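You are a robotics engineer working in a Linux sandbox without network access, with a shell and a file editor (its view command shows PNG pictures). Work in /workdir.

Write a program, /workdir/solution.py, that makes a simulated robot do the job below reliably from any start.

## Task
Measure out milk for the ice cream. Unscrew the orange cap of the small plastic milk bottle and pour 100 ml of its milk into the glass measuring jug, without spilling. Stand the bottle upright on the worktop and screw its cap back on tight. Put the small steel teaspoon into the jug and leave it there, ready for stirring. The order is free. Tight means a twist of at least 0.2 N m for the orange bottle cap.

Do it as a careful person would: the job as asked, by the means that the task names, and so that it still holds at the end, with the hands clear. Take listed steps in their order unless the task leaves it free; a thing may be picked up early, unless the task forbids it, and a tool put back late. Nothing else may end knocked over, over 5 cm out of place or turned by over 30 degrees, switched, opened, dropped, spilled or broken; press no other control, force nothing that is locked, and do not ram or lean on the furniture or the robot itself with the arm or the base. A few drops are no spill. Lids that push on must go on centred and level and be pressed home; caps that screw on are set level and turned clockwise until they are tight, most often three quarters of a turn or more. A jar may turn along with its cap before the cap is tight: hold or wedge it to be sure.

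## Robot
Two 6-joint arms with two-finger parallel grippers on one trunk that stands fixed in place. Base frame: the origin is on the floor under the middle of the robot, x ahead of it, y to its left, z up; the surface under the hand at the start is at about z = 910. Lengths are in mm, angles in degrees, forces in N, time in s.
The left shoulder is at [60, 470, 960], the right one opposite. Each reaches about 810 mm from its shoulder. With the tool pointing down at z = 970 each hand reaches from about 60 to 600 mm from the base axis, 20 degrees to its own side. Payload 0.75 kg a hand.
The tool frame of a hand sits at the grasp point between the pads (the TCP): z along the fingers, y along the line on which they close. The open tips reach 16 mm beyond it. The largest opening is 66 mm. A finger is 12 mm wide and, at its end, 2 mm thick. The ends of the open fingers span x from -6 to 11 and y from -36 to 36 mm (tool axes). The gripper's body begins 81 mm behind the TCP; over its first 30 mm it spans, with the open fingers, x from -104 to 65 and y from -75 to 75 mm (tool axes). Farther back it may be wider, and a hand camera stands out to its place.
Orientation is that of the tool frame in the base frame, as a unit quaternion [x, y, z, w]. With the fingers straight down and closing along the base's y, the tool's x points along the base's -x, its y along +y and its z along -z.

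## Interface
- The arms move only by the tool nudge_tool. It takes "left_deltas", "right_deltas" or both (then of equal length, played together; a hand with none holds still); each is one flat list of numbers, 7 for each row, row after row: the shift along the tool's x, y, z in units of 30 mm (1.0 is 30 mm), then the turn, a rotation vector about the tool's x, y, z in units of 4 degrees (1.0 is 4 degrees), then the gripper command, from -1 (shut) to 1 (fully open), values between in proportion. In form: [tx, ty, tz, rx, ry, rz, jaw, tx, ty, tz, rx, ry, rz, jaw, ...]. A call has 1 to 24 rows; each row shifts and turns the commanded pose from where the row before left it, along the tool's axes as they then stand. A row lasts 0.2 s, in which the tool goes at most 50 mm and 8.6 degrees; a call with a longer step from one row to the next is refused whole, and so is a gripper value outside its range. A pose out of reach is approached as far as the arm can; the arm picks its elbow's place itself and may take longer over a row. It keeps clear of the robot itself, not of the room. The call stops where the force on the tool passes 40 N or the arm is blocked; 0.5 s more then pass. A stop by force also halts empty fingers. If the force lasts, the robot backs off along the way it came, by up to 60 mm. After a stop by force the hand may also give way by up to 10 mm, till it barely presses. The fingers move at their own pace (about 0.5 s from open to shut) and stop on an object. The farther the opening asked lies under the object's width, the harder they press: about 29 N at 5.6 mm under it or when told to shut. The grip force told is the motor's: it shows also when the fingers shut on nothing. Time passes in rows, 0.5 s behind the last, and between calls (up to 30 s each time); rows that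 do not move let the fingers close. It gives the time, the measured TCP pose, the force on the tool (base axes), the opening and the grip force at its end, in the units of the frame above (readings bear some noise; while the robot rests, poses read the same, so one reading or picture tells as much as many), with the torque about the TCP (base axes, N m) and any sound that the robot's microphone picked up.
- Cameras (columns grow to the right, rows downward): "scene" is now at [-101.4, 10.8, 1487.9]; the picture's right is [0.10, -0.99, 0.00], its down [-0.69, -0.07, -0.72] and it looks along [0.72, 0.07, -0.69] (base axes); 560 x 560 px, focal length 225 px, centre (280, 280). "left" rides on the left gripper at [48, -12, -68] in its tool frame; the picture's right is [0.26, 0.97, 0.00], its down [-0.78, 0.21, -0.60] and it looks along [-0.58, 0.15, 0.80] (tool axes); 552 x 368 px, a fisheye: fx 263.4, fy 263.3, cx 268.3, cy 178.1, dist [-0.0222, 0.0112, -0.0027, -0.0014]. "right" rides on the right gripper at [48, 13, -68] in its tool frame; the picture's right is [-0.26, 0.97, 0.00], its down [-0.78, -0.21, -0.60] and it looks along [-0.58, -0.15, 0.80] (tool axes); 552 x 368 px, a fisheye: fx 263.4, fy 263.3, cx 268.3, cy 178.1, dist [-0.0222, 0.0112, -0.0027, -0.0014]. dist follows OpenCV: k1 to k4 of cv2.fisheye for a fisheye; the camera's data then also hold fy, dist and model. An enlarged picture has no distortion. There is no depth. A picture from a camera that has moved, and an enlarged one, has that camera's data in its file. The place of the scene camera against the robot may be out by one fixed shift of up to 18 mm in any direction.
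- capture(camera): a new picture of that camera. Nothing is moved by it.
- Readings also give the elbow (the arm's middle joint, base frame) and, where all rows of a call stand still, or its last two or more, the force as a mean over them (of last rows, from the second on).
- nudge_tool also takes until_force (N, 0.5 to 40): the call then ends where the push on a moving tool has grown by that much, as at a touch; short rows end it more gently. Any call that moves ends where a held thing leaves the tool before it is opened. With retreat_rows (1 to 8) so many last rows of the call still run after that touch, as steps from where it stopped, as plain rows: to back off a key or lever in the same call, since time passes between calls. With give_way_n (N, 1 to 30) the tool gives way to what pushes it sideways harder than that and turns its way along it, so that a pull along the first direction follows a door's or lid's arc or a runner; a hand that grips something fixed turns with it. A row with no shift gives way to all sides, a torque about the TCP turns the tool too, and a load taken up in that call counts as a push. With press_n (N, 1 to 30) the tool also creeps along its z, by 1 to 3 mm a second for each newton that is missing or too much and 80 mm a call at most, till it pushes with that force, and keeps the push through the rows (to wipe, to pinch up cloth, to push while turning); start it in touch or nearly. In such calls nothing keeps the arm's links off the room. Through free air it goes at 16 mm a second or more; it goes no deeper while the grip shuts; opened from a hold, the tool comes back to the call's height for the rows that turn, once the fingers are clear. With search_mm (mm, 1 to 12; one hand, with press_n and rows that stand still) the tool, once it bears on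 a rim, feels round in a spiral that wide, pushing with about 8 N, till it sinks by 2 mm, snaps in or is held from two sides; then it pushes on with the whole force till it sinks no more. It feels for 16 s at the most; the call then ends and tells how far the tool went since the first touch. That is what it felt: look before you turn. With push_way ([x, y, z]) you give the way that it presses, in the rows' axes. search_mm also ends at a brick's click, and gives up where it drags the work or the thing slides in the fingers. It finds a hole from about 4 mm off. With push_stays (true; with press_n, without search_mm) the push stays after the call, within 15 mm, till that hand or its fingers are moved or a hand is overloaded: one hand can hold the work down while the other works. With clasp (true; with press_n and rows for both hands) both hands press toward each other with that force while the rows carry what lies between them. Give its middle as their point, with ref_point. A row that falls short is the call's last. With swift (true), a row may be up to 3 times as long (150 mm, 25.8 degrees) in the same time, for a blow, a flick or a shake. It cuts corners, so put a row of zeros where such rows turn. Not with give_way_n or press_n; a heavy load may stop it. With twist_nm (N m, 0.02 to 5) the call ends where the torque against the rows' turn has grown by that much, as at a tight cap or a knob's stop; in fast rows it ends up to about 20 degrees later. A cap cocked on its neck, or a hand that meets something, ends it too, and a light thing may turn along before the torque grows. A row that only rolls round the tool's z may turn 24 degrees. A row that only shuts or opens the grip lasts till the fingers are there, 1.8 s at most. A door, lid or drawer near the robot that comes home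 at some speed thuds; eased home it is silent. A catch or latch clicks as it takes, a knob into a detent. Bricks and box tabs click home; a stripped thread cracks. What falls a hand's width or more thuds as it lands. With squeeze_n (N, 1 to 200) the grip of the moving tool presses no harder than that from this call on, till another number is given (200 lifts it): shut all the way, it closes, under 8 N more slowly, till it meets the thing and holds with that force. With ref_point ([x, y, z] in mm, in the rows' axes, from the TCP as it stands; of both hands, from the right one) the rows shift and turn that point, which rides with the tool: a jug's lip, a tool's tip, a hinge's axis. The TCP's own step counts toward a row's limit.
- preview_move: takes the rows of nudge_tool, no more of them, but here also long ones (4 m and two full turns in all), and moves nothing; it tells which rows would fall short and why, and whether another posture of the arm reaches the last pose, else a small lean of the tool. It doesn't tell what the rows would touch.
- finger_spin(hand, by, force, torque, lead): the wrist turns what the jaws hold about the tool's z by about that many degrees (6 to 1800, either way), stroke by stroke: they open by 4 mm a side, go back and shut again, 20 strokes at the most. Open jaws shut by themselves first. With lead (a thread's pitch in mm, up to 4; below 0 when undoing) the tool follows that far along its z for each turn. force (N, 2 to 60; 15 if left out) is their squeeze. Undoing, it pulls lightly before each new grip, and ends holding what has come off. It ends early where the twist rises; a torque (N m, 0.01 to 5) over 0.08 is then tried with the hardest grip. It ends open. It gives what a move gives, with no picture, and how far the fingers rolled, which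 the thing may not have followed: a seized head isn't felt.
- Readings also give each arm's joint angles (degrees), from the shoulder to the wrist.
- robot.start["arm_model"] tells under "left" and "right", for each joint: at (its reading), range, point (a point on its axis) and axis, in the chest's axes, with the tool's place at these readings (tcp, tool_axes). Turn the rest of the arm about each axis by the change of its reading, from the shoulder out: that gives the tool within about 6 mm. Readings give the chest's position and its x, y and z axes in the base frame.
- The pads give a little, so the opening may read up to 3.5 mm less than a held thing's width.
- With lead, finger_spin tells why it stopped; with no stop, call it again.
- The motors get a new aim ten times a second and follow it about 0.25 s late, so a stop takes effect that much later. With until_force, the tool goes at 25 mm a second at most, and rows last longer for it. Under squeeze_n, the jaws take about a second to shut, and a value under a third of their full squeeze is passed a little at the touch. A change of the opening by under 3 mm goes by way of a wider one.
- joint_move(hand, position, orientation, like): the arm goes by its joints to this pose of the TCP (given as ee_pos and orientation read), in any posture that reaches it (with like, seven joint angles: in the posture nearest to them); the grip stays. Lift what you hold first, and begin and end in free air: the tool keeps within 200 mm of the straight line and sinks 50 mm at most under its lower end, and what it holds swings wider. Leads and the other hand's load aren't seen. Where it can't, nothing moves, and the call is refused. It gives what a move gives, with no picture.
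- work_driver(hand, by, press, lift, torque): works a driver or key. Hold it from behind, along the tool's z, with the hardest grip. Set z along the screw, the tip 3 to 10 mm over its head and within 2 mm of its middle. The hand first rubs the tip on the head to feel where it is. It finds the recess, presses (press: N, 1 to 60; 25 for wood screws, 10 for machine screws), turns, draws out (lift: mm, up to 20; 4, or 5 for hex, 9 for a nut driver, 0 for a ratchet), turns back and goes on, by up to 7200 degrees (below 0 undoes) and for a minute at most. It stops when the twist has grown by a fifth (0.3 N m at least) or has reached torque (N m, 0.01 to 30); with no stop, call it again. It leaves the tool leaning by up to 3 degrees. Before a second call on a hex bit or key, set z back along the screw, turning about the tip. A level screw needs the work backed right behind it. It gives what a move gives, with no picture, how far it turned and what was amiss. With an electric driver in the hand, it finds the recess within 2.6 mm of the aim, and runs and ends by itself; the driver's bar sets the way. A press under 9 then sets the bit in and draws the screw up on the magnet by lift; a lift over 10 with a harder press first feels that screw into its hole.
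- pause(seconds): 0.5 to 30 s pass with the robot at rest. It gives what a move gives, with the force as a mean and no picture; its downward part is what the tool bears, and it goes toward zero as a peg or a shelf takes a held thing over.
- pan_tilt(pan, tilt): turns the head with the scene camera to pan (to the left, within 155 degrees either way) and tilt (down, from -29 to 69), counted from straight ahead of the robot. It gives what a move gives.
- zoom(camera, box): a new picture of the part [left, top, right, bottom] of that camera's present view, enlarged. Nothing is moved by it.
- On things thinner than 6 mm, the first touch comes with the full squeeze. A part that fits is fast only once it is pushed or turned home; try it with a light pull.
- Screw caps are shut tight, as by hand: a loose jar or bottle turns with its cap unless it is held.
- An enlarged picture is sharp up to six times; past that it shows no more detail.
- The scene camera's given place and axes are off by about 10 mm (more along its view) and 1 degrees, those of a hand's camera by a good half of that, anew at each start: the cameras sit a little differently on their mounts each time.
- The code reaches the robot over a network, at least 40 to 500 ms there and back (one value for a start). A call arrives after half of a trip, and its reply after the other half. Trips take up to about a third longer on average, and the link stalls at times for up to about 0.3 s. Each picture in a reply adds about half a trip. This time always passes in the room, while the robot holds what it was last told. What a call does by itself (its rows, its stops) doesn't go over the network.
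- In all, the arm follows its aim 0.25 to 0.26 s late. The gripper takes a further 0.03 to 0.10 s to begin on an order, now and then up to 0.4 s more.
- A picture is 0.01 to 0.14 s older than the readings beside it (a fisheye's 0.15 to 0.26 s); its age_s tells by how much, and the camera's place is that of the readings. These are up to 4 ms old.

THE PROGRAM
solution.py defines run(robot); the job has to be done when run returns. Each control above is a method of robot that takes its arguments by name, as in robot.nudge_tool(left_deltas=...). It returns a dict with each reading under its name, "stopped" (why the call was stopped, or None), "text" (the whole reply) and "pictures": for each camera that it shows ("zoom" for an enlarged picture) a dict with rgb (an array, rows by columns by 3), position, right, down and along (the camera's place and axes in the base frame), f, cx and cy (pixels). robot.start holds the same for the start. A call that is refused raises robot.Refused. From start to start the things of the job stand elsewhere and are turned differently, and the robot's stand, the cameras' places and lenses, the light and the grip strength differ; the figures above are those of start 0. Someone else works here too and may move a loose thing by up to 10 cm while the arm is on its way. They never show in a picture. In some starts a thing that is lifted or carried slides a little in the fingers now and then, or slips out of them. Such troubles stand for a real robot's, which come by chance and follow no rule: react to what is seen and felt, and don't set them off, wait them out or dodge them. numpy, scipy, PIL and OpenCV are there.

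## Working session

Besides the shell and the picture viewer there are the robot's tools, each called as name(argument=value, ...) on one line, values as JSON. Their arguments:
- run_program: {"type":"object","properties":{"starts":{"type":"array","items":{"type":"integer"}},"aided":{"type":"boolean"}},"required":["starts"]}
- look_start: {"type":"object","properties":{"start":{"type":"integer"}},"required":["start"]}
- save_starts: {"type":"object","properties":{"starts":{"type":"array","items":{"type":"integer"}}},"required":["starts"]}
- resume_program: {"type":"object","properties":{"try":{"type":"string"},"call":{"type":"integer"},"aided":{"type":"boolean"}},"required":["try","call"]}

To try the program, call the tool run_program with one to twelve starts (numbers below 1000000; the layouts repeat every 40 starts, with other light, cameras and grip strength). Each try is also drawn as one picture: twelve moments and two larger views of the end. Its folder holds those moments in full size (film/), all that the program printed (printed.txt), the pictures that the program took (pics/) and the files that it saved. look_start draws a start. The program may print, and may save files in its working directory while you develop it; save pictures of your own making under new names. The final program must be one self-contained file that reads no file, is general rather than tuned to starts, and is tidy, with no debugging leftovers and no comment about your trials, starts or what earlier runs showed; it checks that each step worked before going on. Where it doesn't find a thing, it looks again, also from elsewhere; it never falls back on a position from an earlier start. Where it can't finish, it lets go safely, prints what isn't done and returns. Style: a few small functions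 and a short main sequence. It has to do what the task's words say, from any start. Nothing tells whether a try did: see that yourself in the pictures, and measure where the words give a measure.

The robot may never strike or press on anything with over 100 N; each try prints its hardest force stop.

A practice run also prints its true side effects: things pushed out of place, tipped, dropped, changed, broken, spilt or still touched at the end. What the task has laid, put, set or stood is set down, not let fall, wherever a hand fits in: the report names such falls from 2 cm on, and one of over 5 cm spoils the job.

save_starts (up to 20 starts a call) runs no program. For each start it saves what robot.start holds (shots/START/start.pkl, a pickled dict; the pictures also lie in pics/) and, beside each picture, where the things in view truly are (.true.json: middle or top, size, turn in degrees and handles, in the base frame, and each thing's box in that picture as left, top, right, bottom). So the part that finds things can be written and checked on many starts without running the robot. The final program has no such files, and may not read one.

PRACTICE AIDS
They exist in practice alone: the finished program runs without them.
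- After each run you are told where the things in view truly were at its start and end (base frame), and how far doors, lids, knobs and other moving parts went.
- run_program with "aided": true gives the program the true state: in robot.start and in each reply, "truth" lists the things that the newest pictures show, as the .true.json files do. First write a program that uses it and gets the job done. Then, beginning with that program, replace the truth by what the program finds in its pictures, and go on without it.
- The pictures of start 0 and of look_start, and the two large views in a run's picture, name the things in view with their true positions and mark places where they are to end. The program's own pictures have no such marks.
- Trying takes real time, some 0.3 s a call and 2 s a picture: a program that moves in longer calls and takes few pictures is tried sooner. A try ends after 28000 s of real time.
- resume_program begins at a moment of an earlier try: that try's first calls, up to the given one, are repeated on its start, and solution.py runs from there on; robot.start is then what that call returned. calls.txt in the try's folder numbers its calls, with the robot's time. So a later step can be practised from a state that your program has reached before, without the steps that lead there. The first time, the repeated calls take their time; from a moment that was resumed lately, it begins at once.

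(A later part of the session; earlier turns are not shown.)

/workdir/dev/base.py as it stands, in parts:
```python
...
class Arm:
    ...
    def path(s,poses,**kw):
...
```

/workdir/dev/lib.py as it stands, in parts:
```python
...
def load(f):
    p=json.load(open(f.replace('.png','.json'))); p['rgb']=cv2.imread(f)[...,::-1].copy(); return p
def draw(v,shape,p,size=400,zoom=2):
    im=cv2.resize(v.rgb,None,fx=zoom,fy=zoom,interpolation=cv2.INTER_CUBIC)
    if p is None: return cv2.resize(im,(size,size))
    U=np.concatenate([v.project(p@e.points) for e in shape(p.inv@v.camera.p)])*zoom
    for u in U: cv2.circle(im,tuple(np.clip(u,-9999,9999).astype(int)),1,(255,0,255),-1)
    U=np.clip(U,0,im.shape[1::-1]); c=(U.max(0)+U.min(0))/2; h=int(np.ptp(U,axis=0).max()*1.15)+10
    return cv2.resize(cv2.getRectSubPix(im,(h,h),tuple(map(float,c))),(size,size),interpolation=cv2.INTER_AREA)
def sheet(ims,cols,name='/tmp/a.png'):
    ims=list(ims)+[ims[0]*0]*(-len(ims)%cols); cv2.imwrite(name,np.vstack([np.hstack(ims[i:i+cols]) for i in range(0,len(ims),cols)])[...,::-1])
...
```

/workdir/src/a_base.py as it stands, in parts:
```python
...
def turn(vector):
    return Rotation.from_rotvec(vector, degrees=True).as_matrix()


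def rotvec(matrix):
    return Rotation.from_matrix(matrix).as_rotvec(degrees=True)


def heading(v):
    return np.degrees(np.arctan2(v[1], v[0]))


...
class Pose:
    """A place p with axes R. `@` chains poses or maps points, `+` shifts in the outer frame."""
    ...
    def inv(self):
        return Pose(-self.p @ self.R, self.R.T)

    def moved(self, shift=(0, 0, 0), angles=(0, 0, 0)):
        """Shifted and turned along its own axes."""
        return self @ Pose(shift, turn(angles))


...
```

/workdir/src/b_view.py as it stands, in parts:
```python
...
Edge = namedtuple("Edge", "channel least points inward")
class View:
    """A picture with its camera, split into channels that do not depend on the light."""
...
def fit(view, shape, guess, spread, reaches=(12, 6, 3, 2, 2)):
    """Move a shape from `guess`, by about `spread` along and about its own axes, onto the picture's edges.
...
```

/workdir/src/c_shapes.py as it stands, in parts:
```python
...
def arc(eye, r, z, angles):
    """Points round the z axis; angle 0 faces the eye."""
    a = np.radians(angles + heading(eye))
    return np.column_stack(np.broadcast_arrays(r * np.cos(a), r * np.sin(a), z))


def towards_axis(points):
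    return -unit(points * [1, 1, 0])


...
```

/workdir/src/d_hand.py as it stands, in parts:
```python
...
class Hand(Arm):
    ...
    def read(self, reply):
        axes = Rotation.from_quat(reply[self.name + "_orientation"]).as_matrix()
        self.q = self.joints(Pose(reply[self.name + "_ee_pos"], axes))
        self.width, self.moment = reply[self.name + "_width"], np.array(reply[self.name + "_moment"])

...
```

View /tmp/m.png

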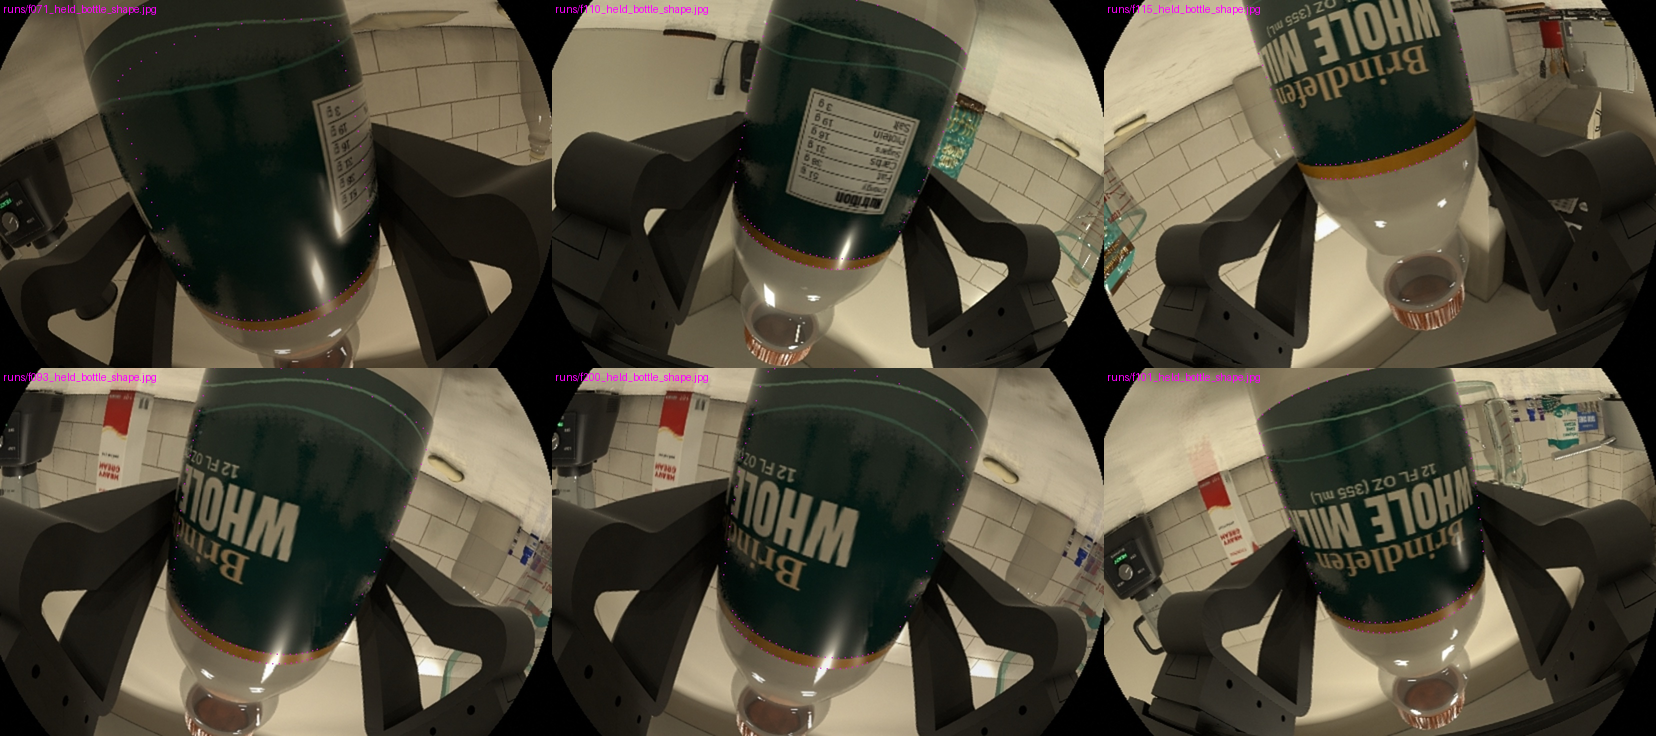

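```bash
cd /workdir; grep -v slack runs/029_start26/log.txt | awk '$1+0>150 && $1+0<181' | grep -v " fit " | cut -c1-200;  grep -v slack runs/029_start0/log.txt | awk '$1+0>92 && $1+0<118' | grep -v " fit " | cut -c1-200
```

```text
 150.7#92 r p=[ 354.6 -186.2  989.8] dp=[-1.5  1.4 -0.7] dR=[-0.   0.2 -0.2] q=[  64   -2  141 -128   55  145] F=[-6.8, -8.4, 1.2] M=[0.11, -0.3, -0.3] w=66.0
 151.7#93 r p=[ 357.  -187.9  988.4] dp=[ 0.9 -0.3 -2.1] dR=[-0.2  0.5  0.1] q=[  63   -2  142 -129   54  146] F=[3.2, 11.6, -6.1] M=[0.17, -0.28, -0.32] w=66.0
 152.6#94 r p=[ 356.4 -189.   987.1] dp=[ 0.3 -1.4 -3.3] dR=[-0.2  0.5  0.1] q=[  63   -2  142 -129   54  146] F=[4.9, 10.1, -4.4] M=[-0.11, 0.45, 0.15] w=66.0
 152.6#95 find bottle 0.75 [ 410.  -168.9  907.8] r[-0.3  0.8 -0.4] bottle:[414.0, -201.0, 1000.0],-76.0,0
 154.6#96 r p=[ 374.7 -180.8  986.2] dp=[-0.3  0.2 -0.1] dR=[0.  0.1 0.3] q=[  61    1  139 -133   53  148] F=[-7.4, -8.6, 1.3] M=[0.16, -0.28, -0.3] w=66.0
 154.6#97 find bottle 0.78 [ 409.6 -170.   909.4] r[-0.1  0.9 -0.5] bottle:[414.0, -201.0, 1000.0],-76.0,0
 156.4#98 r p=[ 382.6 -179.   984.5] dp=[ 0.6  0.  -0.2] dR=[-0.  -0.   0.2] q=[  59    2  138 -135   53  149] F=[-8.1, -9.2, 2.2] M=[0.1, -0.3, -0.29] w=66.0
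 158.3#99 r p=[ 414.4 -168.5  977.7] dp=[ 0.9 -0.   0.1] dR=[ 0.2 -0.2  0. ] q=[  55    7  133 -139   51  151] F=[-8.4, -8.9, 2.9] M=[0.17, -0.33, -0.21] w=66.0
 159.9#100 r grip -1 58.8
 159.9#101 r seat True 58.8 (array([ 2.6, -0.1, 68.7]), array([ 0.3, -0.6, -0. ])) bottle:[414.0, -201.0, 1000.0],-76.0,0
 162.7#102 r p=[ 414.1 -168.1  997.7] dp=[-0.5 -0.1 -9.8] dR=[-0.9  1.   0.2] q=[  55    3  132 -135   46  144] F=[-2.1, 0.1, -15.8] M=[0.11, -0.42, -0.18] w=58.7
 162.7#103 r seat True 58.7 (array([ 2.7, -0. , 68.7]), array([ 0.2, -0. , -0. ])) bottle:[414.0, -201.0, 1021.0],-76.0,1
 166.1#104 r p=[ 414.5 -169.  1117.3] dp=[-0.1 -0.9 -0.2] dR=[-0.1  0.   0. ] q=[  55  -10  121 -108   38  111] F=[-1.4, 2.0, -12.8] M=[0.0, -0.32, -0.36] w=58.7
 166.1#105 r seat True 58.7 (array([ 2.7, -0.2, 68.7]), array([ 0.4, -0.2, -0. ])) bottle:[414.0, -202.0, 1139.0],-76.0,1
 172.0#106 r p=[ 378.9  203.1 1109.8] dp=[ 1.6 -1.8 -8.9] dR=[-1.   0.2 -0.8] q=[ 73  53  26 -61  41  53] F=[-6.5, -26.0, -5.4] M=[-0.12, -0.06, -0.21] w=58.8
 172.0#107 r seat True 58.8 (array([ 2.7, -0.1, 68.8]), array([ 0.2, -0.2, -0. ])) bottle:[399.0, 170.0, 1153.0],-52.0,2
 175.4#108 r p=[ 378.4  207.9 1012. ] dp=[1.2 2.9 3.2] dR=[ 0.6  0.  -0.2] q=[ 73  52  46 -91  31  88] F=[0.7, 3.2, 1.5] M=[0.0, 0.04, -0.52] w=58.8
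 176.6#109 r p=[376.1 205.2 991.7] dp=[-1.   0.2  0.9] dR=[0.2 0.2 0.3] q=[ 73  52  50 -97  30  95] F=[1.0, 3.4, 1.8] M=[0.07, 0.0, -0.48] w=58.8
 177.6#110 r p=[377.3 204.1 985.2] dp=[ 0.1 -1.  -1.6] dR=[-0.2  0.1  0.1] q=[ 72  52  51 -98  31  96] F=[1.8, 3.9, 1.9] M=[0.0, 0.17, 0.39] w=58.8
 178.6#111 r p=[377.9 206.2 989.8] dp=[0.7 1.2 7.1] dR=[ 0.8 -0.3 -0. ] q=[ 73  53  50 -98  31  97] F=[-8.1, -25.0, -1.3] M=[-0.02, -0.07, 0.25] w=58.8
 179.6#112 r p=[377.9 207.  992.4] dp=[0.  0.8 2.6] dR=[ 0.7 -0.2 -0. ] q=[ 73  53  49 -99  31  98] F=[-8.1, -19.8, -1.3] M=[0.0, 0.12, 0.13] w=58.8
 179.6#112 r touch True [ 0.7  2.  13.6]
  92.7#69 r p=[ 664.7 -248.1  976.3] dp=[ 1.1 -0.6 -1.3] dR=[-0.1  0.2 -0.2] q=[  30   33   89 -117   37  130] F=[-14.7, -7.3, 2.2] M=[-0.12, -0.26, -0.21] w=65.8
  94.2#70 r grip -1 58.0
  94.2#71 r seat True 58.0 (array([-0.3,  1. , 57.6]), array([-0.6,  6.7,  0. ])) bottle:[646.0, -235.0, 1000.0],-4.0,0
  96.6#72 r p=[ 664.4 -248.   992.6] dp=[ -0.6  -0.2 -13.8] dR=[-0.4  1.1  0. ] q=[  30   31   88 -111   35  124] F=[0.9, 0.6, -13.7] M=[-0.14, -0.29, -0.21] w=58.0
  96.6#73 r seat True 58.0 (array([-0.2,  1.1, 57.7]), array([-0.7,  7.3,  0. ])) bottle:[646.0, -234.0, 1018.0],-3.0,1
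  99.7#74 r p=[ 665.8 -248.8 1116.5] dp=[ 0.8 -1.   0.1] dR=[ 0.2  0.1 -0.2] q=[ 29  23  77 -82  32  90] F=[3.4, 1.7, -11.8] M=[0.02, -0.1, 0.4] w=58.0
  99.7#75 r seat True 58.0 (array([-0.3,  1. , 57.5]), array([-0.9,  7.8,  0. ])) bottle:[647.0, -236.0, 1143.0],-4.0,1
 104.4#76 r p=[ 408.3 -186.1 1116. ] dp=[-1.4 -4.   8.5] dR=[ 1.  -0.8 -0.3] q=[ 54 -13 119 -80  37  93] F=[10.3, 12.1, -3.7] M=[0.07, -0.11, 0.34] w=57.4
 104.4#77 r seat True 57.4 (array([ 0.2,  1.1, 56.6]), array([-0.9,  9.7,  0. ])) bottle:[388.0, -180.0, 1140.0],14.0,5
 107.7#78 r p=[ 409.6 -181.8  998.3] dp=[-0.6 -0.1  1.7] dR=[0.1 0.1 0.3] q=[  54   -1  130 -107   37  127] F=[0.8, 0.9, 3.0] M=[0.11, 0.28, 0.21] w=57.4
 108.8#79 r p=[ 411.2 -182.8  980.9] dp=[ 1.1 -1.   2.4] dR=[-0.2 -0.2 -0.2] q=[  54    2  131 -112   39  133] F=[0.7, -0.1, 5.7] M=[0.06, 0.37, 0.19] w=57.4
 109.6#80 r p=[ 412.1 -181.7  980.9] dp=[1.9 0.  6.3] dR=[ 0.2 -1.  -0. ] q=[  54    2  131 -114   40  134] F=[-0.6, -0.9, 9.7] M=[-0.03, 0.48, 0.16] w=57.4
 110.5#81 r p=[ 412.  -181.6  980.8] dp=[-0.1  0.1 -0. ] dR=[ 0.  -0.2  0. ] q=[  54    2  131 -114   40  135] F=[-3.0, 1.3, 4.1] M=[0.06, -0.05, -0.21] w=57.4
 110.5#81 r touch True [ 1.8  0.1 14.3]
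 112.0#82 r grip 1 66.1
 113.3#83 r grip 1 66.1
 115.3#84 r p=[ 368.1 -195.4 1004.4] dp=[ 0.7 -0.1  5.9] dR=[ 0.6 -0.8 -0.1] q=[  60   -7  137 -105   44  128] F=[8.3, 11.4, -4.1] M=[0.02, 0.17, 0.35] w=66.1
 117.2#85 r p=[ 259.5 -228.7 1042.5] dp=[-0.4 -1.   1.5] dR=[ 0.6 -0.4 -0.2] q=[ 84 -26 144 -81  63 113] F=[3.0, 11.9, -0.8] M=[0.09, 0.05, 0.29] w=66.1
```

```bash
cd /workdir; ls runs/029_start0/pics | grep png | tr '\n' ' '; grep -nE "capture|zoom|pan" runs/029_start0/calls.txt | awk '{print $1,$NF}' | cut -d: -f2 | tr '\n' ';' | cut -c1-900; df -h /workdir | tail -1; du -sh runs
```

```text
000_left.png 000_right.png 000_scene.png 002_scene.png 003_zoom.png 004_zoom.png 005_zoom.png 006_zoom.png 007_zoom.png 008_zoom.png 009_zoom.png 010_zoom.png 011_zoom.png 012_zoom.png 014_zoom.png 015_zoom.png 016_zoom.png 017_zoom.png 020_left.png 021_zoom.png 025_left.png 027_left.png 043_zoom.png 046_left.png 055_zoom.png 056_zoom.png 057_zoom.png 062_right.png 063_zoom.png 066_right.png 068_right.png 073_right.png 077_right.png 084_right.png 087_right.png 089_right.png 092_right.png 106_zoom.png 111_left.png 113_left.png 115_left.png 120_left.png 124_left.png 131_left.png 135_right.png 137_right.png 145_right.png 155_right.png 156_zoom.png 1 pan_tilt;2 capture;3 zoom;4 zoom;5 zoom;6 zoom;7 zoom;8 zoom;9 zoom;10 zoom;11 zoom;12 zoom;13 zoom;14 zoom;15 zoom;16 zoom;18 capture;19 zoom;22 capture;24 capture;37 zoom;39 capture;46 zoom;47 zoom;48 zoom;52 capture;53 zoom;55 capture;57 capture;61 capture;65 capture;71 capture;73 capture;75 capture;77 capture;88 zoom;92 capture;94 capture;96 capture;100 capture;104 capture;110 capture;113 capture;115 capture;122 capture;130 capture;131 zoom;
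/dev/vda        252G  2.0G   80G   3% /
456M	runs
```

```bash
cd /workdir; cat >> dev/lib.py <<'E'
def picfile(run,call):
    calls=[int(l.split()[0]) for l in open(f'{run}/calls.txt') if l.split()[-1] in('capture','zoom')]
    pics=sorted(f for f in glob.glob(f'{run}/pics/*.png') if not os.path.basename(f).startswith('000'))
    return pics[-len(calls):][max(i for i,c in enumerate(calls) if c<=call)] if len(pics)>=len(calls) else None
def overlay(f):
    """fNNN_x.pkl -> (View with the program's camera, fitted pose)"""
    run=os.path.dirname(f); call=int(os.path.basename(f)[1:4]); p,R,q=pickle.load(open(f,'rb'))
    return View(load(picfile(run,call)),Pose(p,R)), q and Pose(*q)
E
cat > /tmp/s1.py <<'E'
exec(open('/workdir/dev/lib.py').read())
def ring(eye,w=60):
    front = np.linspace(-w, w, 31)
    return [Edge("orange", 0.12, arc(eye, 31.2, 81.7, front), Z), Edge("orange", 0.12, arc(eye, 31.2, 86, front), -Z)]
def sides(eye):
    graze = np.degrees(np.arccos(min(31.2 / np.hypot(*eye[:2]), 1)))
    S=[arc(eye,31.2,np.linspace(22,55,14),a) for a in (graze,-graze)]
    return ring(eye)+[Edge("dark",.1,s,towards_axis(s)) for s in S]
ims=[]
for f in sorted(glob.glob('/workdir/runs/029_*/f*held*.pkl')):
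    v,p=overlay(f); out=[]
    p0=Pose(p@(Z*84)-Z*84,turn(Z*heading(p.R[:,0])))
    for shape,sp in ((ring,(3,1,4,.5,2,.01)),(sides,(3,1,4,.5,3,.01))):
        c=Pose(p0@(Z*68),p0.R)
        sh=lambda eye:[e._replace(points=e.points-Z*68) for e in shape(eye+Z*68)]
        q,s=fit(v,sh,c,sp,(12,6,3,2)); q=q.moved(-Z*68)
        out+= [np.round(p.inv@(q@(Z*68))-Z*68,1),np.round(rotvec(q.R@p0.R.T@np.eye(3))@p0.R,1)[:2],round(s,2)]
    print(f[-34:-22],np.round(rotvec(p.R@p0.R.T)@p0.R,1)[:2],*out); ims.append(draw(v,sides,q,330))
sheet(ims[::3],4)
E
python3 /tmp/s1.py
```

```text
_start0/f071 [ 0.5 -6.5] [-6.8  1.3 -9.1] [-0.  -0.3] 0.82 [-6.6  1.3 -8.8] [ 0.  -0.6] 0.78
_start0/f073 [ 0.2 -6.1] [-5.7  1.1 -7.5] [ 0.1 -0.8] 0.81 [-6.6  1.3 -8.8] [-0.4  0.2] 0.8
_start0/f075 [ 0.9 -7.5] [-6.   1.1 -7.9] [ 0.3 -1.5] 0.82 [-6.7  1.2 -8.8] [ 0.3 -0.7] 0.79
_start0/f077 [ 0.7 -3. ] [-6.3  1.2 -8. ] [-0.2  3.1] 0.82 [-7.3  1.3 -9.2] [-0.5  4.6] 0.72
_start0/f110 [0.1 0.4] [1.8 0.5 2.2] [ 0.  -1.4] 0.87 [0.3 0.2 0.3] [0.  0.3] 0.8
start26/f101 [-0.2  0.4] [ 0.8 -0.2  1.2] [ 0.2 -1.2] 0.97 [-0.5 -0.1 -0.5] [-0.1  0.1] 0.89
start26/f103 [-0.6  1.1] [ 1.  -0.2  1.4] [-0.1 -0.7] 0.97 [-0.4 -0.1 -0.3] [-0.5  0.8] 0.93
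start26/f105 [-0.4  0.1] [ 0.4 -0.2  0.7] [ 0.1 -1.1] 0.95 [-0.5 -0.2 -0.4] [-0.1 -0.3] 0.92
start26/f107 [-0.4  0.8] [ 0.5 -0.1  0.8] [-0.1 -0.6] 0.89 [-0.5 -0.  -0.4] [-0.2  0.4] 0.89
start26/f115 [-0.2  0.4] [ 0.9 -0.3  0.9] [-0.1 -0.7] 1.0 [ 0.1 -0.2  0.2] [-0. -0.] 0.79
start26/f143 [-0.2  0.1] [-0.3 -0.  -0.2] [ 0.1 -0.4] 0.97 [-0.5  0.1 -0.5] [-0.  -0.2] 0.89
start39/f093 [-0.2  2.5] [-3.1 -1.1 -3.5] [ 0.1 -0.3] 0.81 [-3.1 -1.1 -3.5] [ 0.  -0.3] 0.83
start39/f095 [-0.1  2.9] [-2.9 -0.9 -3.1] [ 0.1 -0.2] 0.81 [-3.2 -0.9 -3.5] [0.  0.2] 0.83
start39/f097 [2.6 4.5] [-2.4 -0.9 -2.6] [1.1 1.4] 0.82 [-2.3 -0.9 -2.4] [1.4 0.7] 0.81
start39/f130 [-0.5  2.6] [-3.1 -1.2 -3.6] [ 0.  -0.2] 0.81 [-3.2 -1.2 -3.7] [ 0.  -0.3] 0.81
start39/f132 [-0.2  3.4] [-3.  -1.1 -3.3] [0.2 0.2] 0.84 [-3.1 -1.  -3.5] [0.  0.3] 0.82
start39/f134 [1.9 5.4] [-0.4 -0.1  0.6] [ 0.4 -0.6] 0.79 [-2.4 -0.9 -2.4] [1.5 1. ] 0.77
start39/f165 [ 0.1 -0.1] [-0.6 -0.3 -0.8] [0.3 0.3] 0.81 [-0.5 -0.2 -0.6] [-0.1 -0.1] 0.82
start39/f167 [0.8 0.4] [-0.7 -0.3 -0.9] [0.3 0.8] 0.84 [-0.4 -0.  -0.6] [0.2 0.8] 0.87
start39/f169 [4.9 4.9] [1.9 0.7 2.3] [1.5 2.9] 0.79 [1.7 0.6 2.2] [1.8 2.6] 0.7
start39/f200 [-0.1 -3. ] [-3.8 -1.1 -4.8] [0.2 0.1] 0.85 [-3.7 -1.  -4.7] [-0.1 -0.1] 0.83
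start39/f202 [ 0.  -2.9] [-3.7 -1.  -4.6] [0.3 0.3] 0.82 [-3.8 -1.  -4.7] [0.  0.4] 0.81
start39/f204 [2.5 0.1] [-0.3  0.2 -0.3] [ 0.1 -0.6] 0.79 [-3.3 -0.7 -4.3] [1.1 2.9] 0.78
```

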